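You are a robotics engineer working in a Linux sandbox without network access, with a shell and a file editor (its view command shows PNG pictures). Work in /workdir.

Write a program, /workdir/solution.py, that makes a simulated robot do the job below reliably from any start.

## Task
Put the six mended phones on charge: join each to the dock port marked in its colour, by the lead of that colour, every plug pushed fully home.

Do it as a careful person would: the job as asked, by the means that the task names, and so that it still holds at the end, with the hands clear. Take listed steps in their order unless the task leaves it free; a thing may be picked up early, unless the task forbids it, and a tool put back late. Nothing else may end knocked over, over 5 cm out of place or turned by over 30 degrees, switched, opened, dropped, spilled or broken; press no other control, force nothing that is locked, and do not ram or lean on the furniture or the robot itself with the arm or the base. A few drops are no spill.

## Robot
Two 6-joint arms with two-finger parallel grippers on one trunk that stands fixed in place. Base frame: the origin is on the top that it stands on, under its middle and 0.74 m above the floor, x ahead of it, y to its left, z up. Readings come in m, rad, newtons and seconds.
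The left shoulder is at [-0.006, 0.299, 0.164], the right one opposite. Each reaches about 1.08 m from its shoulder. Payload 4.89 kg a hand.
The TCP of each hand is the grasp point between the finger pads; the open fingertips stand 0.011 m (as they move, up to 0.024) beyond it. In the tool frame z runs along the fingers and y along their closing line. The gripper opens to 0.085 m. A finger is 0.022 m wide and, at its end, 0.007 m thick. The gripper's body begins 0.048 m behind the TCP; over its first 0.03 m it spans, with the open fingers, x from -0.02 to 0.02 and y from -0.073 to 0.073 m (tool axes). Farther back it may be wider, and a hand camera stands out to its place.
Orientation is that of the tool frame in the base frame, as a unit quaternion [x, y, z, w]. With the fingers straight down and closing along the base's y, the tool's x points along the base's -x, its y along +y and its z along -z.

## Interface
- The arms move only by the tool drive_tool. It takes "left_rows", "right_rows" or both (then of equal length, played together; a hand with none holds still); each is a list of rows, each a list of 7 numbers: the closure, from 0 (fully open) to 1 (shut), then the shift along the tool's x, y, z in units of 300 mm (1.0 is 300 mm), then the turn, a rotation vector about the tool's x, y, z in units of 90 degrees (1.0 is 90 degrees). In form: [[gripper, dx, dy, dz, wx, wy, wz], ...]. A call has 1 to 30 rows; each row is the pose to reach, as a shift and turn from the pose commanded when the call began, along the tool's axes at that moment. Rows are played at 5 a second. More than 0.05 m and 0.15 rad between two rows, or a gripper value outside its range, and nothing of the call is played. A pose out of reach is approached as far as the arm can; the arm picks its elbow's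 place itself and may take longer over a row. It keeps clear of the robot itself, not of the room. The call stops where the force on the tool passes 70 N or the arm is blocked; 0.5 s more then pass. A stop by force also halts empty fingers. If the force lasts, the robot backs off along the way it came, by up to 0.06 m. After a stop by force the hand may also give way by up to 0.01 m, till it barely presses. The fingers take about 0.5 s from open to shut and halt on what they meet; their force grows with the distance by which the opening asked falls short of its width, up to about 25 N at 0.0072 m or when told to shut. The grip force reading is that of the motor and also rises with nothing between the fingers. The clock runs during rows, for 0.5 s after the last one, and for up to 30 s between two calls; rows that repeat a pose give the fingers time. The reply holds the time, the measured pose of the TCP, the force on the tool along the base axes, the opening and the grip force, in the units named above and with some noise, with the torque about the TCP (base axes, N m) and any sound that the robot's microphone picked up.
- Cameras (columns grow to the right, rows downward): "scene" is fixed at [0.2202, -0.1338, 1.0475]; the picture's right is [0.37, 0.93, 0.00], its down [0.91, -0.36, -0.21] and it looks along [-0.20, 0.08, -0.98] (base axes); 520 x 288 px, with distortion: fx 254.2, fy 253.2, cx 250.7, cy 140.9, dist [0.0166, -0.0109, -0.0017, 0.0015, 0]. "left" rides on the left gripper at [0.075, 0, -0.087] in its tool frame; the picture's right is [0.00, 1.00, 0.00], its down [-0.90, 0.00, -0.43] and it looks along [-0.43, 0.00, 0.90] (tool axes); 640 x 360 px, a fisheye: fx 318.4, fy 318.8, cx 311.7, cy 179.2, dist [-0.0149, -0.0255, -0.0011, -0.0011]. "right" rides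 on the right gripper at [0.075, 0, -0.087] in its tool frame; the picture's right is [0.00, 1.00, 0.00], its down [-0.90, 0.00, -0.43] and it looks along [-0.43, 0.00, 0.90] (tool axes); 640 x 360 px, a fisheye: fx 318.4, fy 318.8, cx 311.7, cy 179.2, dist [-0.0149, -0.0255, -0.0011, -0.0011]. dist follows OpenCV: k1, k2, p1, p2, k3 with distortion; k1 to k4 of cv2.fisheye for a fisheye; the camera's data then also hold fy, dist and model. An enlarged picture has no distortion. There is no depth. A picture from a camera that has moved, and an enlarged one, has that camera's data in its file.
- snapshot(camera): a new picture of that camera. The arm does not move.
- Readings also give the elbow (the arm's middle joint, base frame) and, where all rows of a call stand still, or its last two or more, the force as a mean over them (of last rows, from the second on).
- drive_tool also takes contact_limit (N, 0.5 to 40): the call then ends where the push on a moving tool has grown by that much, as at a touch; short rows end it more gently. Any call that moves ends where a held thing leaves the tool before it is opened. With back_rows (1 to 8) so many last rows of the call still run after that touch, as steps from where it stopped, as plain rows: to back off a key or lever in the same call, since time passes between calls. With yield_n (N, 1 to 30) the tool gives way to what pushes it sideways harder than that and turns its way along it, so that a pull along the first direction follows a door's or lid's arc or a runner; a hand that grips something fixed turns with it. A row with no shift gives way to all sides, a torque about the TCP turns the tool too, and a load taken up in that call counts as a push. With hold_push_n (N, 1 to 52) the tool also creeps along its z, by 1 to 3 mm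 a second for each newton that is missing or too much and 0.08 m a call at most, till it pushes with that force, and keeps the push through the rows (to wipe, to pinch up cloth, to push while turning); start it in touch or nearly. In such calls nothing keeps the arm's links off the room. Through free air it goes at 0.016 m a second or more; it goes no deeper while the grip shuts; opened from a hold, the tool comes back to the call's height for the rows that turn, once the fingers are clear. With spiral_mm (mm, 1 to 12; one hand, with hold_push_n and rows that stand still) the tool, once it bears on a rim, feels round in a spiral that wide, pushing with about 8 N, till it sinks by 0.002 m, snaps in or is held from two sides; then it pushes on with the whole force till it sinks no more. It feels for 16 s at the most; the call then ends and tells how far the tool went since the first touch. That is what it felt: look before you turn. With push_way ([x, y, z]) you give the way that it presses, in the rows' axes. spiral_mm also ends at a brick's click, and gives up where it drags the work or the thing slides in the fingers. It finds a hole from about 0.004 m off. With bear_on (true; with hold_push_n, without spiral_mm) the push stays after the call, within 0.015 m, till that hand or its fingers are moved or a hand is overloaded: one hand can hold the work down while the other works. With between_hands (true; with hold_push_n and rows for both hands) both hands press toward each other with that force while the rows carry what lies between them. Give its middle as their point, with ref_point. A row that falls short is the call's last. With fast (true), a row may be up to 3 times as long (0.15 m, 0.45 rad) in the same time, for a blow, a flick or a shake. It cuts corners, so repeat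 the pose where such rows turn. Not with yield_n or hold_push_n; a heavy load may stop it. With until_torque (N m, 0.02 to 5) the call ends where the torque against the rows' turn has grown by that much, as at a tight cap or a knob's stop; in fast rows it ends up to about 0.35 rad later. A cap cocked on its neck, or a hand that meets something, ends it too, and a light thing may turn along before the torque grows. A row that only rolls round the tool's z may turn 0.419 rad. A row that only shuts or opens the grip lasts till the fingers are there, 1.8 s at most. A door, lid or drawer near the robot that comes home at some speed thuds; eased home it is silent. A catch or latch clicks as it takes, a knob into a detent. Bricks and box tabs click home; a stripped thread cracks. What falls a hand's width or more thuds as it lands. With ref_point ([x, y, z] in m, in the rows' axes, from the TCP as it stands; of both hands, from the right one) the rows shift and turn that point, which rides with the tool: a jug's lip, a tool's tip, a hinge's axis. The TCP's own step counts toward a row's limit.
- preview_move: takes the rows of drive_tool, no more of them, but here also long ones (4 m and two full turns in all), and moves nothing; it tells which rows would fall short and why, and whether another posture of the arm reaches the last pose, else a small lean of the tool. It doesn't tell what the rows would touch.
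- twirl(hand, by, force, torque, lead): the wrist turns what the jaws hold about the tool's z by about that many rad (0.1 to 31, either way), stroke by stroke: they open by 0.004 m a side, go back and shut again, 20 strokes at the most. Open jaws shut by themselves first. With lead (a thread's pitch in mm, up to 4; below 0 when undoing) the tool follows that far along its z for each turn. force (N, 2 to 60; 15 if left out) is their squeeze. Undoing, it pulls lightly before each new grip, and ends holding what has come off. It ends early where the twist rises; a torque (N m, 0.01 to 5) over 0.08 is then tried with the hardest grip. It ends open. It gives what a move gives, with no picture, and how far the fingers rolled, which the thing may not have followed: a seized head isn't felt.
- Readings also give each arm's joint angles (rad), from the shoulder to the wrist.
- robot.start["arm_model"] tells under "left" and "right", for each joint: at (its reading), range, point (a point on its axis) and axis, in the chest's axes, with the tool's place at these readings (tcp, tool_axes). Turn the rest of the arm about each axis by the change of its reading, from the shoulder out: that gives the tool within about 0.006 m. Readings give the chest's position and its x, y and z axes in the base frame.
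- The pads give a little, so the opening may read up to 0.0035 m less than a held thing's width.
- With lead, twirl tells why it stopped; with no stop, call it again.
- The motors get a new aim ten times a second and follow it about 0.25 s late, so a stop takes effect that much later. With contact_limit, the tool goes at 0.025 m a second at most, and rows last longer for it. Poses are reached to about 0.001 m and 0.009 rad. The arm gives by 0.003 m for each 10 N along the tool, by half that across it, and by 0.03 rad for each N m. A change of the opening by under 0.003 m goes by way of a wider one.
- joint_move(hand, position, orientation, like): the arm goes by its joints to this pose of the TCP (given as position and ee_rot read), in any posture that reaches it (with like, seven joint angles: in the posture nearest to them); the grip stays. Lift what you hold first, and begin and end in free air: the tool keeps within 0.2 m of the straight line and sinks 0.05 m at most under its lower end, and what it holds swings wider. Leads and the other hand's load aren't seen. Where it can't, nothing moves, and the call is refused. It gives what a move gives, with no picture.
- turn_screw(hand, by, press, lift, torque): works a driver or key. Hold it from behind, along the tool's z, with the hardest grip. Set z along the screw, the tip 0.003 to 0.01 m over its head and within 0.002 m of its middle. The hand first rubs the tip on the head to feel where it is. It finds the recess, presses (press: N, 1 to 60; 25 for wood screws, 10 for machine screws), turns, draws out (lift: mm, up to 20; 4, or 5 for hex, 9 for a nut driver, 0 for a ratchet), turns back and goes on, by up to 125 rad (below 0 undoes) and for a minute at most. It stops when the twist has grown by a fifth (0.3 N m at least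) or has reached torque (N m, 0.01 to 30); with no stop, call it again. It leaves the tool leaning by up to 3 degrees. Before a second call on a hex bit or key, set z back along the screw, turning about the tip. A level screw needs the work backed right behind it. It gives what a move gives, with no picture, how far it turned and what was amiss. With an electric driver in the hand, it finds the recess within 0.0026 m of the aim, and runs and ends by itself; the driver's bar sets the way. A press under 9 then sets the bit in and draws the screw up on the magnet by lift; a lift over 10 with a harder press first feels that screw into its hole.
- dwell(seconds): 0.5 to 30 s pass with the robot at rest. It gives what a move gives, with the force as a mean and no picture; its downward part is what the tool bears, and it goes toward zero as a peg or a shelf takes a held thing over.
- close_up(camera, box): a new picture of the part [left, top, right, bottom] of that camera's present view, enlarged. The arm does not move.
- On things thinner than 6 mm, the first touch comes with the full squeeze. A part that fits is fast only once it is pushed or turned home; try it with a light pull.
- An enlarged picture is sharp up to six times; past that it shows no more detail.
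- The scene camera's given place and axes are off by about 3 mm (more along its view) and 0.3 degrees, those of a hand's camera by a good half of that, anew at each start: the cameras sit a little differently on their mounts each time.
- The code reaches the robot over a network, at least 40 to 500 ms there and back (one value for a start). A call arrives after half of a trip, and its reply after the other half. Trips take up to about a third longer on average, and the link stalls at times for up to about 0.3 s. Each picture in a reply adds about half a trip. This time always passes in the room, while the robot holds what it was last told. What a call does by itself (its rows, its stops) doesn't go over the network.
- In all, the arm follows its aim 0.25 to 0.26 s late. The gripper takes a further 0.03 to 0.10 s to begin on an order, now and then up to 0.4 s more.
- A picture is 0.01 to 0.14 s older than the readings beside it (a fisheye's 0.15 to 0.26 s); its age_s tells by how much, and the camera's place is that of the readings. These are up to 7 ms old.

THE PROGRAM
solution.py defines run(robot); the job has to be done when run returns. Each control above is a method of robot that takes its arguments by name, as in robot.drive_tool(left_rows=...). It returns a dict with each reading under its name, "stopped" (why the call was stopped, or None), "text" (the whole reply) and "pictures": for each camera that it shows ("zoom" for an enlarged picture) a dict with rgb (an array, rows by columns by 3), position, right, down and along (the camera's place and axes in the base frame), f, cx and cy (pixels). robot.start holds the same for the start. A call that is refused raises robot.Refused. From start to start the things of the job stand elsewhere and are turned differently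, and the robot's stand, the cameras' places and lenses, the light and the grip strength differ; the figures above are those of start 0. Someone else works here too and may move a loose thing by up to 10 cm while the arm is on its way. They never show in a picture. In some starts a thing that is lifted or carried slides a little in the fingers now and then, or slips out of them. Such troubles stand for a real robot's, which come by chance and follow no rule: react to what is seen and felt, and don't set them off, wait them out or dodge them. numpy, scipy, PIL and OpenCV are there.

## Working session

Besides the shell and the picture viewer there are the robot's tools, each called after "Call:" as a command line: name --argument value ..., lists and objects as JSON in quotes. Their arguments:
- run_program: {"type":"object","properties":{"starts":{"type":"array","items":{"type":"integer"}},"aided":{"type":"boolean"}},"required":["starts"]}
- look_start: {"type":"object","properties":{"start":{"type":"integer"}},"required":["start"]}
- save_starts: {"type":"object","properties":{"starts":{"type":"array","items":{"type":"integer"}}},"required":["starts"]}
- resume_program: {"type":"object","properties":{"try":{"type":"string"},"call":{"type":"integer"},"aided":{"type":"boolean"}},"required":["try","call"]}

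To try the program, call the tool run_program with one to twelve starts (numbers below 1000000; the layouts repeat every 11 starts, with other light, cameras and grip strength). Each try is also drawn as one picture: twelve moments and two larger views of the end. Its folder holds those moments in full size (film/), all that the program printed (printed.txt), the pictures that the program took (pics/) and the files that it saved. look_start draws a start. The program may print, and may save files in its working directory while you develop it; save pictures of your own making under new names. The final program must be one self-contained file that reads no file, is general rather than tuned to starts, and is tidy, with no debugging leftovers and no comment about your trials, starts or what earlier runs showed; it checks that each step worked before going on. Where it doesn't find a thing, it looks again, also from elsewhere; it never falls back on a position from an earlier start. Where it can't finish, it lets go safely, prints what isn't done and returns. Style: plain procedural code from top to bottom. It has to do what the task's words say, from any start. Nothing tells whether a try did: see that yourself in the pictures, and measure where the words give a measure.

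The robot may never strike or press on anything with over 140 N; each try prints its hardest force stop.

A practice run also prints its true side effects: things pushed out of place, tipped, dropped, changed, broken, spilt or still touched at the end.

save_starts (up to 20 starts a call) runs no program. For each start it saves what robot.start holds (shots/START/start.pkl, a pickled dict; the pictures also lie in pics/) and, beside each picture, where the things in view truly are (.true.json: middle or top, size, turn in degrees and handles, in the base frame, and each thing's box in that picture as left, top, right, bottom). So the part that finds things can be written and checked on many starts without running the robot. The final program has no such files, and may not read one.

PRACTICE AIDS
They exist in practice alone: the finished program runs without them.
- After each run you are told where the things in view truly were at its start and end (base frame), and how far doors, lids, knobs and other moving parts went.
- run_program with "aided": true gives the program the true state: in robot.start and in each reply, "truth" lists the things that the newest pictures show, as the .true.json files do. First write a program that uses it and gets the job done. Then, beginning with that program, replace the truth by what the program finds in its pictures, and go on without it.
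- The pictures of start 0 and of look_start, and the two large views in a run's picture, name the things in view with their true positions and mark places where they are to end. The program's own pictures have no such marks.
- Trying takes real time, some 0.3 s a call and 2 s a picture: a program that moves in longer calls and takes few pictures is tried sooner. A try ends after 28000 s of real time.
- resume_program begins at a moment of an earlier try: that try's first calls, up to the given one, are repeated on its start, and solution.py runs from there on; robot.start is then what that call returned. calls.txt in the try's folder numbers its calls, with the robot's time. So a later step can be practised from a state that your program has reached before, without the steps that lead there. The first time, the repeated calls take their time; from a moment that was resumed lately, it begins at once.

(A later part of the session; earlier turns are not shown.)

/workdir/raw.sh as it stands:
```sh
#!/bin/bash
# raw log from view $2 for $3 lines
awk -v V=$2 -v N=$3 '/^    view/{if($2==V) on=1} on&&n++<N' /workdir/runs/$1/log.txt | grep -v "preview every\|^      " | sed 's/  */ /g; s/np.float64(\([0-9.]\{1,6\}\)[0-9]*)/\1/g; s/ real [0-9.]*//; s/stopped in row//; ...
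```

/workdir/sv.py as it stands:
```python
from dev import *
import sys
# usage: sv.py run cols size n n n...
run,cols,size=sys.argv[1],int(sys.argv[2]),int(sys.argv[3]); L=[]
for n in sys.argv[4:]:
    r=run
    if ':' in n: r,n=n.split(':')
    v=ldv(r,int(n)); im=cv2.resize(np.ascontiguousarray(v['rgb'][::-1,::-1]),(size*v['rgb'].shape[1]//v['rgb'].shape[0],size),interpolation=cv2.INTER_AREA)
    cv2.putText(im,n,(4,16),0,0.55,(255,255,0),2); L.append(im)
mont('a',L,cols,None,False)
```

Call:
run_program --starts '[55,56,57,58,59,60,61,62,63,64,65,66]'

```text
start 55: the program ran to its end; ended at 1075 s after 547 calls; force stops 0; side effects: none; picture: runs/027_start55/film.png
truly, at the start (base frame, m): red charging lead middle [0.084, 0.049, 0.002]; red small plug middle [0.171, 0.055, 0.004], turned -101.0 degrees; red large plug middle [0.162, 0.01, 0.005], turned -101.0 degrees; yellow charging lead middle [0.062, 0.281, 0.002]; yellow small plug middle [0.15, 0.274, 0.004], turned -109.0 degrees; yellow large plug middle [0.134, 0.231, 0.005], turned -109.0 degrees; green charging lead middle [0.1, -0.173, 0.002]; green small plug middle [0.166, -0.121, 0.004], turned -61.0 degrees; green large plug middle [0.189, -0.161, 0.005], turned -61.0 degrees; blue charging lead middle [0.067, 0.172, 0.002]; blue small plug middle [0.154, 0.18, 0.004], turned -99.0 degrees; blue large plug middle [0.146, 0.135, 0.005], turned -99.0 degrees; white charging lead middle [0.029, -0.268, 0.002]; white small plug middle [0.095, -0.211, 0.004], turned -65.0 degrees; white large plug middle [0.115, -0.253, 0.005], turned -65.0 degrees; purple charging lead middle [0.057, -0.07, 0.002]
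truly, at the end (base frame, m): red charging lead middle [0.131, 0.172, 0.035]; red small plug middle [0.208, 0.236, 0.07], turned -90.0 degrees; red large plug middle [0.208, 0.104, 0.029], turned -90.0 degrees; yellow charging lead middle [0.135, 0.171, 0.029]; yellow small plug middle [0.208, 0.148, 0.069], turned -90.0 degrees; yellow large plug middle [0.208, 0.192, 0.03], turned -90.0 degrees; green charging lead middle [0.129, 0.052, 0.033]; green small plug middle [0.208, 0.06, 0.07], turned -90.0 degrees; green large plug middle [0.208, 0.016, 0.03], turned -90.0 degrees; blue charging lead middle [0.131, -0.092, 0.037]; blue small plug middle [0.208, -0.028, 0.07], turned -90.0 degrees; blue large plug middle [0.208, -0.16, 0.031], turned -90.0 degrees; white charging lead middle [0.136, -0.095, 0.028]; white small plug middle [0.208, -0.117, 0.069], turned -90.0 degrees; white large plug middle [0.209, -0.072, 0.03], turned -90.0 degrees; purple charging lead middle [0.128, -0.22, 0.031]
All six phones are on charge.

start 56: the program ran to its end; ended at 881 s after 560 calls; force stops 0; side effects: none; picture: runs/027_start56/film.png
truly, at the start (base frame, m): red charging lead middle [0.017, 0.072, 0.002]; red small plug middle [0.102, 0.053, 0.004], turned -118.0 degrees; red large plug middle [0.081, 0.012, 0.005], turned -118.0 degrees; yellow charging lead middle [0.019, 0.234, 0.002]; yellow small plug middle [0.093, 0.281, 0.004], turned -73.0 degrees; yellow large plug middle [0.107, 0.237, 0.005], turned -73.0 degrees; green charging lead middle [0.109, -0.141, 0.002]; green small plug middle [0.194, -0.122, 0.004], turned -92.0 degrees; green large plug middle [0.193, -0.168, 0.005], turned -92.0 degrees; blue charging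 lead middle [0.113, 0.184, 0.002]; blue small plug middle [0.17, 0.251, 0.004], turned -55.0 degrees; blue large plug middle [0.196, 0.214, 0.005], turned -55.0 degrees; white charging lead middle [0.008, -0.215, 0.002]; white small plug middle [0.093, -0.195, 0.004], turned -92.0 degrees; white large plug middle [0.092, -0.241, 0.005], turned -92.0 degrees; purple charging lead middle [0.116, -0.002, 0.002]
truly, at the end (base frame, m): red charging lead middle [0.132, 0.173, 0.03]; red small plug middle [0.208, 0.237, 0.07], turned -90.0 degrees; red large plug middle [0.208, 0.104, 0.029], turned -90.0 degrees; yellow charging lead middle [0.138, 0.173, 0.031]; yellow small plug middle [0.208, 0.148, 0.069], turned -90.0 degrees; yellow large plug middle [0.208, 0.192, 0.03], turned -90.0 degrees; green charging lead middle [0.129, 0.043, 0.03]; green small plug middle [0.208, 0.06, 0.07], turned -90.0 degrees; green large plug middle [0.209, 0.016, 0.03], turned -90.0 degrees; blue charging lead middle [0.133, -0.092, 0.031]; blue small plug middle [0.208, -0.028, 0.07], turned -89.0 degrees; blue large plug middle [0.208, -0.16, 0.031], turned -90.0 degrees; white charging lead middle [0.139, -0.093, 0.029]; white small plug middle [0.208, -0.116, 0.069], turned -90.0 degrees; white large plug middle [0.208, -0.072, 0.03], turned -90.0 degrees; purple charging lead middle [0.141, -0.258, 0.03]
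All six phones are on charge.

start 57: the program ran to its end; ended at 947 s after 579 calls; force stops 0; side effects: none; picture: runs/027_start57/film.png
truly, at the start (base frame, m): red charging lead middle [0.013, 0.066, 0.003]; red small plug middle [0.098, 0.089, 0.004], turned -91.0 degrees; red large plug middle [0.099, 0.042, 0.005], turned -91.0 degrees; yellow charging lead middle [-0.005, 0.19, 0.002]; yellow small plug middle [0.049, 0.259, 0.004], turned -53.0 degrees; yellow large plug middle [0.077, 0.222, 0.005], turned -53.0 degrees; green charging lead middle [0.088, -0.184, 0.002]; green small plug middle [0.158, -0.135, 0.004], turned -66.0 degrees; green large plug middle [0.177, -0.177, 0.005], turned -66.0 degrees; blue charging lead middle [0.104, 0.099, 0.002]; blue small plug middle [0.19, 0.083, 0.004], turned -115.0 degrees; blue large plug middle [0.171, 0.041, 0.005], turned -115.0 degrees; white charging lead middle [0.002, -0.27, 0.002]; white small plug middle [0.075, -0.223, 0.004], turned -72.0 degrees; white large plug middle [0.09, -0.267, 0.005], turned -72.0 degrees; purple charging lead middle [0.103, -0.065, 0.002]
truly, at the end (base frame, m): red charging lead middle [0.131, 0.172, 0.037]; red small plug middle [0.208, 0.236, 0.07], turned -90.0 degrees; red large plug middle [0.208, 0.104, 0.031], turned -90.0 degrees; yellow charging lead middle [0.135, 0.171, 0.028]; yellow small plug middle [0.208, 0.148, 0.069], turned -90.0 degrees; yellow large plug middle [0.208, 0.192, 0.03], turned -90.0 degrees; green charging lead middle [0.129, 0.051, 0.031]; green small plug middle [0.208, 0.06, 0.07], turned -90.0 degrees; green large plug middle [0.209, 0.016, 0.03], turned -90.0 degrees; blue charging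 lead middle [0.133, -0.093, 0.032]; blue small plug middle [0.208, -0.028, 0.07], turned -90.0 degrees; blue large plug middle [0.208, -0.16, 0.031], turned -91.0 degrees; white charging lead middle [0.138, -0.094, 0.03]; white small plug middle [0.208, -0.117, 0.07], turned -90.0 degrees; white large plug middle [0.208, -0.072, 0.03], turned -90.0 degrees; purple charging lead middle [0.129, -0.218, 0.03]
All six phones are on charge.

start 58: the program ran to its end; ended at 922 s after 543 calls; force stops 0; side effects: none; picture: runs/027_start58/film.png
truly, at the start (base frame, m): red charging lead middle [0.071, 0.064, 0.002]; red small plug middle [0.158, 0.055, 0.004], turned -108.0 degrees; red large plug middle [0.144, 0.014, 0.005], turned -111.0 degrees; yellow charging lead middle [0.081, 0.241, 0.002]; yellow small plug middle [0.147, 0.298, 0.004], turned -65.0 degrees; yellow large plug middle [0.167, 0.257, 0.005], turned -65.0 degrees; green charging lead middle [0.041, -0.153, 0.002]; green small plug middle [0.127, -0.136, 0.004], turned -94.0 degrees; green large plug middle [0.124, -0.182, 0.005], turned -94.0 degrees; blue charging lead middle [0.079, 0.148, 0.002]; blue small plug middle [0.159, 0.195, 0.004], turned -70.0 degrees; blue large plug middle [0.161, 0.147, 0.005], turned -69.0 degrees; white charging lead middle [0.108, -0.268, 0.002]; white small plug middle [0.183, -0.223, 0.004], turned -74.0 degrees; white large plug middle [0.196, -0.267, 0.005], turned -74.0 degrees; purple charging lead middle [0.024, -0.067, 0.002]
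truly, at the end (base frame, m): red charging lead middle [0.131, 0.172, 0.037]; red small plug middle [0.208, 0.236, 0.07], turned -90.0 degrees; red large plug middle [0.208, 0.104, 0.03], turned -90.0 degrees; yellow charging lead middle [0.135, 0.17, 0.029]; yellow small plug middle [0.208, 0.148, 0.069], turned -90.0 degrees; yellow large plug middle [0.208, 0.192, 0.03], turned -90.0 degrees; green charging lead middle [0.128, 0.043, 0.031]; green small plug middle [0.208, 0.06, 0.07], turned -90.0 degrees; green large plug middle [0.209, 0.016, 0.03], turned -90.0 degrees; blue charging lead middle [0.132, -0.091, 0.035]; blue small plug middle [0.208, -0.027, 0.07], turned -90.0 degrees; blue large plug middle [0.209, -0.16, 0.03], turned -90.0 degrees; white charging lead middle [0.136, -0.092, 0.029]; white small plug middle [0.208, -0.116, 0.069], turned -90.0 degrees; white large plug middle [0.208, -0.072, 0.031], turned -90.0 degrees; purple charging lead middle [0.128, -0.219, 0.03]
All six phones are on charge.

start 59: the program ran to its end; ended at 952 s after 543 calls; force stops 0; side effects: none; picture: runs/027_start59/film.png
truly, at the start (base frame, m): red charging lead middle [0.111, 0.072, 0.002]; red small plug middle [0.199, 0.064, 0.004], turned -110.0 degrees; red large plug middle [0.183, 0.021, 0.005], turned -110.0 degrees; yellow charging lead middle [0.106, 0.255, 0.002]; yellow small plug middle [0.174, 0.311, 0.004], turned -66.0 degrees; yellow large plug middle [0.193, 0.269, 0.005], turned -66.0 degrees; green charging lead middle [0.063, -0.117, 0.003]; green small plug middle [0.148, -0.136, 0.004], turned -118.0 degrees; green large plug middle [0.126, -0.177, 0.005], turned -118.0 degrees; blue charging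 lead middle [0.06, 0.149, 0.002]; blue small plug middle [0.126, 0.205, 0.004], turned -65.0 degrees; blue large plug middle [0.146, 0.163, 0.005], turned -65.0 degrees; white charging lead middle [0.114, -0.285, 0.002]; white small plug middle [0.197, -0.257, 0.004], turned -86.0 degrees; white large plug middle [0.2, -0.303, 0.005], turned -86.0 degrees; purple charging lead middle [0.064, -0.064, 0.003]
truly, at the end (base frame, m): red charging lead middle [0.131, 0.173, 0.037]; red small plug middle [0.208, 0.236, 0.07], turned -90.0 degrees; red large plug middle [0.208, 0.104, 0.03], turned -90.0 degrees; yellow charging lead middle [0.135, 0.171, 0.029]; yellow small plug middle [0.208, 0.148, 0.069], turned -90.0 degrees; yellow large plug middle [0.209, 0.192, 0.03], turned -90.0 degrees; green charging lead middle [0.128, 0.043, 0.03]; green small plug middle [0.208, 0.06, 0.07], turned -90.0 degrees; green large plug middle [0.209, 0.016, 0.03], turned -90.0 degrees; blue charging lead middle [0.133, -0.093, 0.031]; blue small plug middle [0.208, -0.028, 0.07], turned -89.0 degrees; blue large plug middle [0.208, -0.16, 0.031], turned -90.0 degrees; white charging lead middle [0.138, -0.093, 0.03]; white small plug middle [0.208, -0.116, 0.069], turned -90.0 degrees; white large plug middle [0.208, -0.072, 0.031], turned -90.0 degrees; purple charging lead middle [0.129, -0.219, 0.029]
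All six phones are on charge.

start 60: the program ran to its end; ended at 1008 s after 550 calls; force stops 0; side effects: none; picture: runs/027_start60/film.png
truly, at the start (base frame, m): red charging lead middle [0.104, 0.004, 0.002]; red small plug middle [0.171, 0.06, 0.004], turned -65.0 degrees; red large plug middle [0.191, 0.018, 0.005], turned -65.0 degrees; yellow charging lead middle [-0.009, 0.278, 0.002]; yellow small plug middle [0.078, 0.263, 0.004], turned -115.0 degrees; yellow large plug middle [0.059, 0.221, 0.005], turned -115.0 degrees; green charging lead middle [-0.018, -0.126, 0.002]; green small plug middle [0.065, -0.1, 0.004], turned -88.0 degrees; green large plug middle [0.067, -0.146, 0.005], turned -88.0 degrees; blue charging lead middle [-0.013, 0.15, 0.002]; blue small plug middle [0.075, 0.145, 0.004], turned -108.0 degrees; blue large plug middle [0.06, 0.101, 0.005], turned -108.0 degrees; white charging lead middle [0.029, -0.266, 0.002]; white small plug middle [0.09, -0.203, 0.004], turned -59.0 degrees; white large plug middle [0.113, -0.243, 0.005], turned -59.0 degrees; purple charging lead middle [0.113, -0.079, 0.002]
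truly, at the end (base frame, m): red charging lead middle [0.132, 0.17, 0.033]; red small plug middle [0.208, 0.236, 0.07], turned -90.0 degrees; red large plug middle [0.208, 0.104, 0.03], turned -90.0 degrees; yellow charging lead middle [0.137, 0.169, 0.031]; yellow small plug middle [0.208, 0.148, 0.069], turned -90.0 degrees; yellow large plug middle [0.208, 0.192, 0.03], turned -90.0 degrees; green charging lead middle [0.128, 0.043, 0.031]; green small plug middle [0.208, 0.061, 0.07], turned -90.0 degrees; green large plug middle [0.209, 0.016, 0.03], turned -90.0 degrees; blue charging lead middle [0.134, -0.095, 0.029]; blue small plug middle [0.208, -0.028, 0.069], turned -90.0 degrees; blue large plug middle [0.208, -0.16, 0.031], turned -90.0 degrees; white charging lead middle [0.138, -0.097, 0.03]; white small plug middle [0.208, -0.116, 0.069], turned -90.0 degrees; white large plug middle [0.208, -0.072, 0.03], turned -90.0 degrees; purple charging lead middle [0.128, -0.219, 0.031]
All six phones are on charge.

start 61: the program ran to its end; ended at 1075 s after 547 calls; force stops 0; side effects: none; picture: runs/027_start61/film.png
truly, at the start (base frame, m): red charging lead middle [0.05, 0.071, 0.003]; red small plug middle [0.137, 0.064, 0.004], turned -111.0 degrees; red large plug middle [0.121, 0.021, 0.005], turned -109.0 degrees; yellow charging lead middle [0.032, 0.235, 0.003]; yellow small plug middle [0.119, 0.26, 0.004], turned -89.0 degrees; yellow large plug middle [0.115, 0.202, 0.005], turned -95.0 degrees; green charging lead middle [0.075, -0.101, 0.002]; green small plug middle [0.159, -0.127, 0.004], turned -123.0 degrees; green large plug middle [0.134, -0.166, 0.005], turned -122.0 degrees; blue charging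 lead middle [0.104, 0.194, 0.002]; blue small plug middle [0.181, 0.229, 0.004], turned -85.0 degrees; blue large plug middle [0.194, 0.182, 0.005], turned -83.0 degrees; white charging lead middle [0.06, -0.272, 0.002]; white small plug middle [0.137, -0.229, 0.004], turned -76.0 degrees; white large plug middle [0.148, -0.274, 0.005], turned -76.0 degrees; purple charging lead middle [0.111, 0.011, 0.002]
truly, at the end (base frame, m): red charging lead middle [0.131, 0.173, 0.036]; red small plug middle [0.208, 0.236, 0.07], turned -90.0 degrees; red large plug middle [0.208, 0.104, 0.03], turned -90.0 degrees; yellow charging lead middle [0.135, 0.171, 0.028]; yellow small plug middle [0.208, 0.148, 0.069], turned -90.0 degrees; yellow large plug middle [0.208, 0.192, 0.03], turned -90.0 degrees; green charging lead middle [0.128, 0.043, 0.031]; green small plug middle [0.208, 0.06, 0.07], turned -90.0 degrees; green large plug middle [0.209, 0.016, 0.03], turned -90.0 degrees; blue charging lead middle [0.131, -0.092, 0.037]; blue small plug middle [0.208, -0.027, 0.07], turned -90.0 degrees; blue large plug middle [0.209, -0.16, 0.03], turned -90.0 degrees; white charging lead middle [0.136, -0.096, 0.03]; white small plug middle [0.208, -0.117, 0.069], turned -90.0 degrees; white large plug middle [0.208, -0.072, 0.031], turned -90.0 degrees; purple charging lead middle [0.129, -0.218, 0.029]
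All six phones are on charge.

start 62: the program ran to its end; ended at 1169 s after 841 calls; force stops 0; side effects: none; picture: runs/027_start62/film.png
truly, at the start (base frame, m): red charging lead middle [0.104, 0.017, 0.002]; red small plug middle [0.185, 0.052, 0.004], turned -82.0 degrees; red large plug middle [0.192, 0.007, 0.005], turned -82.0 degrees; yellow charging lead middle [0.071, 0.283, 0.002]; yellow small plug middle [0.159, 0.285, 0.004], turned -103.0 degrees; yellow large plug middle [0.148, 0.241, 0.005], turned -103.0 degrees; green charging lead middle [-0.023, -0.086, 0.002]; green small plug middle [0.059, -0.054, 0.004], turned -84.0 degrees; green large plug middle [0.064, -0.1, 0.005], turned -84.0 degrees; blue charging lead middle [0.08, 0.178, 0.002]; blue small plug middle [0.166, 0.166, 0.004], turned -113.0 degrees; blue large plug middle [0.148, 0.123, 0.005], turned -113.0 degrees; white charging lead middle [0.054, -0.249, 0.002]; white small plug middle [0.137, -0.276, 0.004], turned -123.0 degrees; white large plug middle [0.112, -0.314, 0.005], turned -123.0 degrees; purple charging lead middle [0.117, -0.129, 0.002]
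truly, at the end (base frame, m): red charging lead middle [0.132, 0.171, 0.033]; red small plug middle [0.208, 0.236, 0.07], turned -90.0 degrees; red large plug middle [0.208, 0.104, 0.03], turned -90.0 degrees; yellow charging lead middle [0.137, 0.171, 0.031]; yellow small plug middle [0.208, 0.148, 0.069], turned -90.0 degrees; yellow large plug middle [0.208, 0.192, 0.03], turned -90.0 degrees; green charging lead middle [0.127, 0.04, 0.033]; green small plug middle [0.208, 0.06, 0.069], turned -90.0 degrees; green large plug middle [0.208, 0.016, 0.029], turned -90.0 degrees; blue charging lead middle [0.134, -0.091, 0.028]; blue small plug middle [0.208, -0.028, 0.069], turned -90.0 degrees; blue large plug middle [0.209, -0.16, 0.03], turned -90.0 degrees; white charging lead middle [0.141, -0.095, 0.028]; white small plug middle [0.208, -0.116, 0.07], turned -90.0 degrees; white large plug middle [0.209, -0.072, 0.03], turned -90.0 degrees; purple charging lead middle [0.068, -0.208, 0.005]
Not pushed home: purple large plug, purple small plug

start 63: the program ran to its end; ended at 935 s after 550 calls; force stops 0; side effects: none; picture: runs/027_start63/film.png
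truly, at the start (base frame, m): red charging lead middle [0.07, 0.057, 0.002]; red small plug middle [0.158, 0.06, 0.004], turned -103.0 degrees; red large plug middle [0.148, 0.015, 0.005], turned -103.0 degrees; yellow charging lead middle [0.013, 0.267, 0.002]; yellow small plug middle [0.096, 0.297, 0.004], turned -85.0 degrees; yellow large plug middle [0.1, 0.251, 0.005], turned -85.0 degrees; green charging lead middle [-0.011, -0.073, 0.003]; green small plug middle [0.076, -0.056, 0.004], turned -92.0 degrees; green large plug middle [0.07, -0.1, 0.005], turned -92.0 degrees; blue charging lead middle [0.026, 0.164, 0.002]; blue small plug middle [0.112, 0.18, 0.004], turned -95.0 degrees; blue large plug middle [0.108, 0.134, 0.005], turned -95.0 degrees; white charging lead middle [0.121, -0.241, 0.002]; white small plug middle [0.2, -0.278, 0.004], turned -130.0 degrees; white large plug middle [0.171, -0.313, 0.005], turned -130.0 degrees; purple charging lead middle [0.072, -0.06, 0.002]
truly, at the end (base frame, m): red charging lead middle [0.131, 0.171, 0.034]; red small plug middle [0.208, 0.236, 0.07], turned -90.0 degrees; red large plug middle [0.208, 0.104, 0.03], turned -90.0 degrees; yellow charging lead middle [0.136, 0.171, 0.032]; yellow small plug middle [0.208, 0.148, 0.069], turned -90.0 degrees; yellow large plug middle [0.208, 0.192, 0.03], turned -90.0 degrees; green charging lead middle [0.128, 0.043, 0.03]; green small plug middle [0.208, 0.06, 0.07], turned -90.0 degrees; green large plug middle [0.208, 0.016, 0.03], turned -90.0 degrees; blue charging lead middle [0.133, -0.092, 0.031]; blue small plug middle [0.208, -0.028, 0.069], turned -90.0 degrees; blue large plug middle [0.208, -0.16, 0.031], turned -90.0 degrees; white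 charging lead middle [0.139, -0.096, 0.028]; white small plug middle [0.208, -0.116, 0.07], turned -90.0 degrees; white large plug middle [0.208, -0.072, 0.029], turned -90.0 degrees; purple charging lead middle [0.129, -0.219, 0.029]
All six phones are on charge.

start 64: the program ran to its end; ended at 906 s after 552 calls; force stops 0; side effects: none; picture: runs/027_start64/film.png
truly, at the start (base frame, m): red charging lead middle [0.024, 0.067, 0.002]; red small plug middle [0.112, 0.073, 0.004], turned -101.0 degrees; red large plug middle [0.103, 0.028, 0.005], turned -101.0 degrees; yellow charging lead middle [0.016, 0.239, 0.003]; yellow small plug middle [0.103, 0.267, 0.004], turned -86.0 degrees; yellow large plug middle [0.098, 0.211, 0.005], turned -92.0 degrees; green charging lead middle [0.084, -0.161, 0.002]; green small plug middle [0.17, -0.145, 0.004], turned -95.0 degrees; green large plug middle [0.166, -0.191, 0.005], turned -96.0 degrees; blue charging lead middle [0.105, 0.208, 0.002]; blue small plug middle [0.192, 0.201, 0.004], turned -110.0 degrees; blue large plug middle [0.177, 0.157, 0.005], turned -109.0 degrees; white charging lead middle [0.022, -0.216, 0.002]; white small plug middle [0.107, -0.235, 0.004], turned -118.0 degrees; white large plug middle [0.086, -0.276, 0.005], turned -118.0 degrees; purple charging lead middle [0.116, -0.088, 0.002]
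truly, at the end (base frame, m): red charging lead middle [0.131, 0.172, 0.037]; red small plug middle [0.208, 0.236, 0.07], turned -90.0 degrees; red large plug middle [0.208, 0.104, 0.03], turned -90.0 degrees; yellow charging lead middle [0.135, 0.17, 0.029]; yellow small plug middle [0.208, 0.148, 0.069], turned -90.0 degrees; yellow large plug middle [0.208, 0.192, 0.03], turned -90.0 degrees; green charging lead middle [0.128, 0.043, 0.031]; green small plug middle [0.208, 0.06, 0.069], turned -90.0 degrees; green large plug middle [0.209, 0.016, 0.03], turned -90.0 degrees; blue charging lead middle [0.133, -0.092, 0.031]; blue small plug middle [0.208, -0.028, 0.07], turned -90.0 degrees; blue large plug middle [0.208, -0.16, 0.031], turned -90.0 degrees; white charging lead middle [0.139, -0.093, 0.029]; white small plug middle [0.208, -0.116, 0.07], turned -90.0 degrees; white large plug middle [0.209, -0.072, 0.03], turned -90.0 degrees; purple charging lead middle [0.129, -0.219, 0.029]
All six phones are on charge.

start 65: the program ran to its end; ended at 924 s after 547 calls; force stops 0; side effects: none; picture: runs/027_start65/film.png
truly, at the start (base frame, m): red charging lead middle [0.099, 0.058, 0.002]; red small plug middle [0.183, 0.084, 0.004], turned -88.0 degrees; red large plug middle [0.185, 0.038, 0.005], turned -88.0 degrees; yellow charging lead middle [-0.033, 0.185, 0.002]; yellow small plug middle [0.054, 0.198, 0.004], turned -96.0 degrees; yellow large plug middle [0.049, 0.152, 0.005], turned -96.0 degrees; green charging lead middle [0.03, -0.164, 0.003]; green small plug middle [0.115, -0.139, 0.004], turned -89.0 degrees; green large plug middle [0.113, -0.187, 0.005], turned -88.0 degrees; blue charging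 lead middle [0.108, 0.17, 0.003]; blue small plug middle [0.156, 0.238, 0.004], turned -53.0 degrees; blue large plug middle [0.184, 0.201, 0.005], turned -53.0 degrees; white charging lead middle [0.097, -0.276, 0.002]; white small plug middle [0.177, -0.241, 0.004], turned -81.0 degrees; white large plug middle [0.184, -0.287, 0.005], turned -81.0 degrees; purple charging lead middle [0.116, -0.187, 0.002]
truly, at the end (base frame, m): red charging lead middle [0.132, 0.171, 0.031]; red small plug middle [0.208, 0.236, 0.07], turned -90.0 degrees; red large plug middle [0.208, 0.104, 0.03], turned -90.0 degrees; yellow charging lead middle [0.137, 0.171, 0.031]; yellow small plug middle [0.208, 0.148, 0.069], turned -90.0 degrees; yellow large plug middle [0.208, 0.192, 0.03], turned -90.0 degrees; green charging lead middle [0.128, 0.043, 0.032]; green small plug middle [0.208, 0.06, 0.07], turned -90.0 degrees; green large plug middle [0.208, 0.016, 0.031], turned -90.0 degrees; blue charging lead middle [0.133, -0.094, 0.039]; blue small plug middle [0.208, -0.028, 0.07], turned -90.0 degrees; blue large plug middle [0.208, -0.16, 0.03], turned -90.0 degrees; white charging lead middle [0.136, -0.101, 0.03]; white small plug middle [0.208, -0.116, 0.07], turned -90.0 degrees; white large plug middle [0.208, -0.072, 0.031], turned -90.0 degrees; purple charging lead middle [0.128, -0.219, 0.031]
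All six phones are on charge.

start 66: the program ran to its end; ended at 1009 s after 555 calls; force stops 0; side effects: none; picture: runs/027_start66/film.png
truly, at the start (base frame, m): red charging lead middle [0.084, 0.049, 0.002]; red small plug middle [0.171, 0.055, 0.004], turned -101.0 degrees; red large plug middle [0.162, 0.01, 0.005], turned -101.0 degrees; yellow charging lead middle [0.062, 0.281, 0.002]; yellow small plug middle [0.15, 0.274, 0.004], turned -109.0 degrees; yellow large plug middle [0.134, 0.231, 0.005], turned -109.0 degrees; green charging lead middle [0.1, -0.173, 0.002]; green small plug middle [0.166, -0.121, 0.004], turned -61.0 degrees; green large plug middle [0.189, -0.161, 0.005], turned -61.0 degrees; blue charging lead middle [0.067, 0.172, 0.002]; blue small plug middle [0.154, 0.18, 0.004], turned -99.0 degrees; blue large plug middle [0.146, 0.135, 0.005], turned -99.0 degrees; white charging lead middle [0.029, -0.268, 0.002]; white small plug middle [0.095, -0.211, 0.004], turned -65.0 degrees; white large plug middle [0.115, -0.253, 0.005], turned -65.0 degrees; purple charging lead middle [0.057, -0.07, 0.002]
truly, at the end (base frame, m): red charging lead middle [0.131, 0.172, 0.037]; red small plug middle [0.208, 0.236, 0.07], turned -90.0 degrees; red large plug middle [0.208, 0.104, 0.03], turned -90.0 degrees; yellow charging lead middle [0.135, 0.17, 0.028]; yellow small plug middle [0.208, 0.148, 0.069], turned -90.0 degrees; yellow large plug middle [0.208, 0.192, 0.03], turned -90.0 degrees; green charging lead middle [0.129, 0.052, 0.032]; green small plug middle [0.208, 0.059, 0.07], turned -90.0 degrees; green large plug middle [0.209, 0.016, 0.03], turned -90.0 degrees; blue charging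 lead middle [0.132, -0.092, 0.036]; blue small plug middle [0.208, -0.028, 0.07], turned -90.0 degrees; blue large plug middle [0.208, -0.16, 0.03], turned -90.0 degrees; white charging lead middle [0.137, -0.093, 0.028]; white small plug middle [0.208, -0.117, 0.069], turned -90.0 degrees; white large plug middle [0.208, -0.072, 0.03], turned -90.0 degrees; purple charging lead middle [0.128, -0.219, 0.03]
All six phones are on charge.
```

```bash
cd /workdir && python fl.py 027 | cut -c1-380; grep -n "^  lead purple\|^STEP\|^FAILED" runs/027_start62/log.txt | sed 's/np.float64(\([0-9.]\{1,6\}\)[0-9]*)/\1/g' | cut -c1-200 | head -70
```

```text
027_start55 Lwl> Rbl> Ryl Rrl Rgl Lpl Lwl Rbl Rws Rys Rgs Lps Lbs Rrs t 1061.7 | All six phones are on charge.
027_start56 Lwl> Lpl Rbl> Ryl Rrl Rgl Lwl Rbl Rgs Rws Rys Lps Lbs Rrs t 868.4 | All six phones are on charge.
  D v100 | right red small port | v103 (136,231,52° s0.87 c0.0) | short 0.1 | v104 tilt None | touch [3.4 -0.6 -0.1] | p 11 - [5.2 -0.3 0. ] | p 18 snap [9.1 -0.7 -0.1] | note: regrip | p 20 snap [7.5 -0.6 1.2]
027_start57 Lpl> Rbl> Rrl> Ryl Rrl Lgl Lwl Lpl Rbl Rys Rws Rgs Lps Lbs Rrs t 937.3 | All six phones are on charge.
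  D v90 | left purple small port | v93 (186,-193,4° s0.86 c0.0) | short 0.2 | v94 tilt None | touch [3.2 0.3 0.5] | p 11 - [5.3 -0. 0.7] | p 18 snap [9.1 -0.1 0.5] | note: regrip | p 20 snap [7. 0.2 0.8]
027_start58 Lwl> Rbl> Ryl Rrl Lgl Lpl Lwl Rbl Rws Rys Rgs Lps Lbs Rrs t 910.8 | All six phones are on charge.
027_start59 Lwl> Lpl Rbl> Ryl Rrl Rgl Lwl Rbl Rys Rws Rgs Lps Lbs Rrs t 940.0 | All six phones are on charge.
027_start60 Lwl> Lpl Rbl> Ryl Rrl Rgl Lwl Rbl Rgs Rws Rys Lps Lbs Rrs t 995.4 | All six phones are on charge.
027_start61 Lwl> Lpl Rbl> Ryl Rrl Lgl Lwl Rbl Rys Rws Rgs Lps Lbs Rrs t 1061.2 | All six phones are on charge.
027_start62 Lpl> Rbl> Ryl Rrl Rgl Lwl! Lwl! Lws Lpl! Rwl Rbl Lpl! Lps Lps! Lgs Lys Lps! Lws Lbs Rrs t 1158.0 | Not pushed home: purple large plug, purple small plug
  D v37 | right green large port | v40 (63,-98,7° s0.86 c0.0) | short -0.2 | v41 tilt None | touch [2.1 -0.3 -0.4] | p 11 - [4.4 -0.7 -2.1] | p 18 - [7. -1.2 -1.8] | p 25 snap [10.6 -1.3 -1.2] | note: regrip | p 20 snap [10.1 -1.1 -0.2]
  F v44 | left white large port | no reach 9
  F v49 | left white large port | no reach 9
  F v58 | left purple large port | v61 (342,372,7° s0.85 c0.365) | short 6.5
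  F v78 | left purple large port | v81 (342,372,7° s0.85 c0.222) | short 6.4
  D v84 | left purple small port | v85 (338,397,-8° s0.85 c0.037) | v86 (338,397,-8° s0.86 c0.032) | short 3.1
  F v89 | left purple small port
  F v118 | left purple small port
027_start63 Lpl> Rbl> Ryl Rrl Rgl Lwl Lpl Rbl Rgs Rys Rws Lps Lbs Rrs t 924.2 | All six phones are on charge.
027_start64 Lpl> Rbl> Ryl Rrl Lgl Lwl Lpl Rbl Rws Rgs Rys Lps Lbs Rrs t 895.7 | All six phones are on charge.
027_start65 Lwl> Rbl> Ryl Rrl Lgl Lpl Lwl Rbl Rys Rws Rgs Lps Lbs Rrs t 913.2 | All six phones are on charge.
027_start66 Lwl> Rbl> Ryl Rrl Rgl Lpl Lwl Rbl Rws Rys Rgs Lps Lbs Rrs t 996.9 | All six phones are on charge.
57:  lead purple [('large', [170.0, -191.0], -32, 0, 0.81, 0.0), ('small', [195.0, -152.0], -32, 0, 0.8, 0.0)] [-0.2   -0.079]
61:STEP ('left', 'purple', 'large', 'aside') lost [] t 33.9
103:  lead purple [] 
107:STEP ('right', 'blue', 'large', 'aside') lost [] t 89.0
177:  lead purple [] 
181:STEP ('right', 'yellow', 'large', 'port') lost [] t 178.3
237:  lead purple [] 
241:STEP ('right', 'red', 'large', 'port') lost [] t 235.6
297:  lead purple [] 
301:STEP ('right', 'green', 'large', 'port') lost [] t 293.6
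365:  lead purple [] 
369:STEP ('left', 'white', 'large', 'port') lost [] t 359.2
393:FAILED ('left', 'white', 'large', 'port')
412:  lead purple [] 
416:STEP ('left', 'white', 'large', 'port') lost [] t 392.5
436:FAILED ('left', 'white', 'large', 'port')
455:  lead purple [] 
459:STEP ('left', 'white', 'small', 'port') lost [] t 409.5
507:  lead purple [] 
511:STEP ('left', 'purple', 'large', 'port') lost [] t 460.0
535:FAILED ('left', 'purple', 'large', 'port')
554:  lead purple [] 
558:STEP ('right', 'white', 'large', 'port') lost [] t 493.6
618:  lead purple [] 
622:STEP ('right', 'blue', 'large', 'port') lost [] t 567.4
680:  lead purple [] 
684:STEP ('left', 'purple', 'large', 'port') lost [] t 627.4
712:FAILED ('left', 'purple', 'large', 'port')
731:  lead purple [] 
735:STEP ('left', 'purple', 'small', 'port') lost [] t 678.8
783:  lead purple [('small', [144.0, -201.0], -13, 0, 0.56, 1.92)] [-0.251 -0.165]
787:STEP ('left', 'purple', 'small', 'port') lost [] t 734.9
795:FAILED ('left', 'purple', 'small', 'port')
814:  lead purple [] 
841:  lead purple [] 
845:STEP ('left', 'green', 'small', 'port') lost ['purple'] t 764.1
897:  lead purple [] 
922:  lead purple [] 
926:STEP ('left', 'yellow', 'small', 'port') lost ['purple'] t 824.1
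978:  lead purple [('small', [144.0, -202.0], -13, 0, 0.52, 1.91)] [-0.252 -0.166]
982:STEP ('left', 'purple', 'small', 'port') lost [] t 870.9
990:FAILED ('left', 'purple', 'small', 'port')
1005:  lead purple [] 
1028:  lead purple [] 
1032:STEP ('left', 'white', 'small', 'port') lost ['purple'] t 896.8
1082:  lead purple [] 
1103:  lead purple [] 
1105:STEP ('left', 'blue', 'small', 'port') lost ['purple'] t 960.5
1153:  lead purple [] 
1172:  lead purple [] 
1174:STEP ('right', 'red', 'small', 'port') lost ['purple'] t 1021.9
1224:  lead purple [] 
1241:  lead purple [] 
1243:STEP None lost ['purple'] t 1100.9
1273:  lead purple [] 
1290:  lead purple [] 
1292:STEP None lost ['purple'] t 1128.3
1322:  lead purple [] 
1339:  lead purple [] 
1341:STEP None lost ['purple'] t 1158.0
```

```bash
cd /workdir && ./raw.sh 027_start62 9 22 150; echo ...; ./raw.sh 027_start62 85 34 170; python sv.py 027_start62 3 500 61 81 86 87 90 119
```

```text
 view 9
 lead red [('large', [191.0, 7.0], 8, 0, 0.81, 0.0), ('small', [185.0, 52.0], 9, 0, 0.8, 0.0)] [-0.014 0.058]
 lead yellow [('large', [148.0, 241.0], -13, 0, 0.76, 0.0), ('small', [159.0, 286.0], -13, 0, 0.76, 0.0)] [0.233 0.314]
 lead green [('large', [62.0, -100.0], 6, 0, 0.73, 0.0), ('small', [58.0, -54.0], 6, 0, 0.8, 0.0)] [-0.117 -0.048]
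 lead blue [('large', [147.0, 123.0], -24, 0, 0.79, 0.0), ('small', [167.0, 165.0], -23, 0, 0.82, 0.0)] [0.115 0.216]
 lead purple [('large', [170.0, -191.0], -32, 0, 0.81, 0.0), ('small', [195.0, -152.0], -32, 0, 0.8, 0.0)] [-0.2 -0.079]
 lead white [('large', [111.0, -314.0], -32, 0, 0.87, 0.0), ('small', [137.0, -276.0], -33, 0, 0.87, 0.0)] [-0.324 -0.206]
blocked {'red': {'yellow', 'blue'}, 'yellow': {'blue'}, 'green': {'red'}, 'blue': {'purple', 'green'}, 'purple': {'white'}, 'white': {'green', 'purple
STEP ('left', 'purple', 'large', 'aside') lost [] t 33.9
 l [ 0.1647 -0.1875 0.118 ] [-32. 0. 0.] err [ 0.1 -0.4 0.5] F [0.2, 1.0, -0.6] w 0.0256 t 41.0 
 view 10
 look purple large [ 169.4 -190.7 4.5] -32.1 0.0 0.87 (0.0, 0.0258, 0.0) []
...
 view 85
 look purple small [338.3 397.3 3.5] -7.8 0.0 0.85 (0.0375, 0.0186, 0.0016) []
 l [0.3344 0.3995 0.118 ] [-8. 0. 0.] err [ 0.9 -0.4 0.6] F [-0.1, -0.5, 0.8] w 0.0180 t 688.0 
 view 86
 look purple small [338.2 397. 3.5] -8.0 0.0 0.86 (0.0325, 0.0186, 0.0016) []
 l [0.3344 0.3992 0.118 ] [-8. 0. 0.] err [ 0. -0.7 -0.6] F [0.1, -0.2, -0.1] w 0.0180 t 690.1 
 l [0.3344 0.3992 0.0371] [-8. 0. 0.] err [ 0.4 -1. 0.3] F [-0.2, 0.2, 0.4] w 0.0180 t 694.5 
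 l [0.3344 0.3992 0.0241] [-8. 0. 0.] err [ 0.4 -0.4 3.1] F [-0.4, 0.4, 0.2] w 0.0180 t 697.1  10 (left hand): TOUCH
 short 3.1
 l [0.3344 0.3991 0.0272] [-8. 0. 0.] err [ 0.4 -0.3 0.1] F [0.4, 0.0, 1.0] w 0.0123 t 698.4 
 l [0.3344 0.3992 0.0441] [-8. 0. 0.] err [ 0. 1. -0.2] F [-0.4, -0.3, -1.0] w 0.0123 t 700.0 
 l [0.3067 0.2144 0.403 ] [-2. 0. 0.] err [ 0.6 0.4 -0.4] F [0.5, -0.2, 0.6] w 0.0123 t 705.0 
 l [ 0.2155 -0.2208 0.328 ] [-0. 0. 0.] err [0.6 0.1 0.2] F [0.7, -0.7, -0.4] w 0.0123 t 710.0 
 l [ 0.1385 -0.2037 0.118 ] [-0. 0. 0.] err [-0.1 -0.4 0.5] F [0.1, 0.2, 0.7] w 0.0123 t 716.8 
 l [ 0.1385 -0.2037 0.118 ] [-0. 0. 0.] err [0.6 0.2 0.6] F [0.2, 0.6, -0.8] w 0.0123 t 718.2 
 l [ 0.1385 -0.2037 0.0412] [-0. 0. 0.] err [0.2 0.1 0.2] F [0.7, -1.3, -0.7] w 0.0123 t 722.4 
 l [ 0.1385 -0.2037 0.0282] [-0. 0. 0.] err [ 0.4 -0. 7.6] F [0.0, -0.1, 1.2] w 0.0123 t 724.3  7 (left hand): TOUCH
 l [ 0.1386 -0.2037 0.0358] [-0. 0. 0.] err [ 0.3 -0. -0. ] F [0.0, 0.5, 1.1] w 0.0221 t 725.5 
 l [ 0.1389 -0.2037 0.128 ] [-0. 0. 0.] err [-0.5 0.6 -0.7] F [0.5, 0.4, -1.2] w 0.0221 t 727.8 
DONE ('left', 'purple', 'small', 'port')
 l [ 0.2 -0.1955 0.3 ] [ 0. 15. 0.] err [ 0.7 -0.1 -0.4] F [-0.2, 0.5, -0.4] w 0.0853 t 730.1 
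 view 87
 l [0.2 0. 0.3] [ 0. 15. 0.] err [0.3 0.1 0.2] F [0.4, -1.0, -0.1] w 0.0853 t 732.5 
 view 88
 l [0.2029 0.1909 0.3 ] [ 0. 15. 0.] err [-0.1 -1. -0.3] F [-0.7, -0.5, -0.5] w 0.0853 t 734.9 
```

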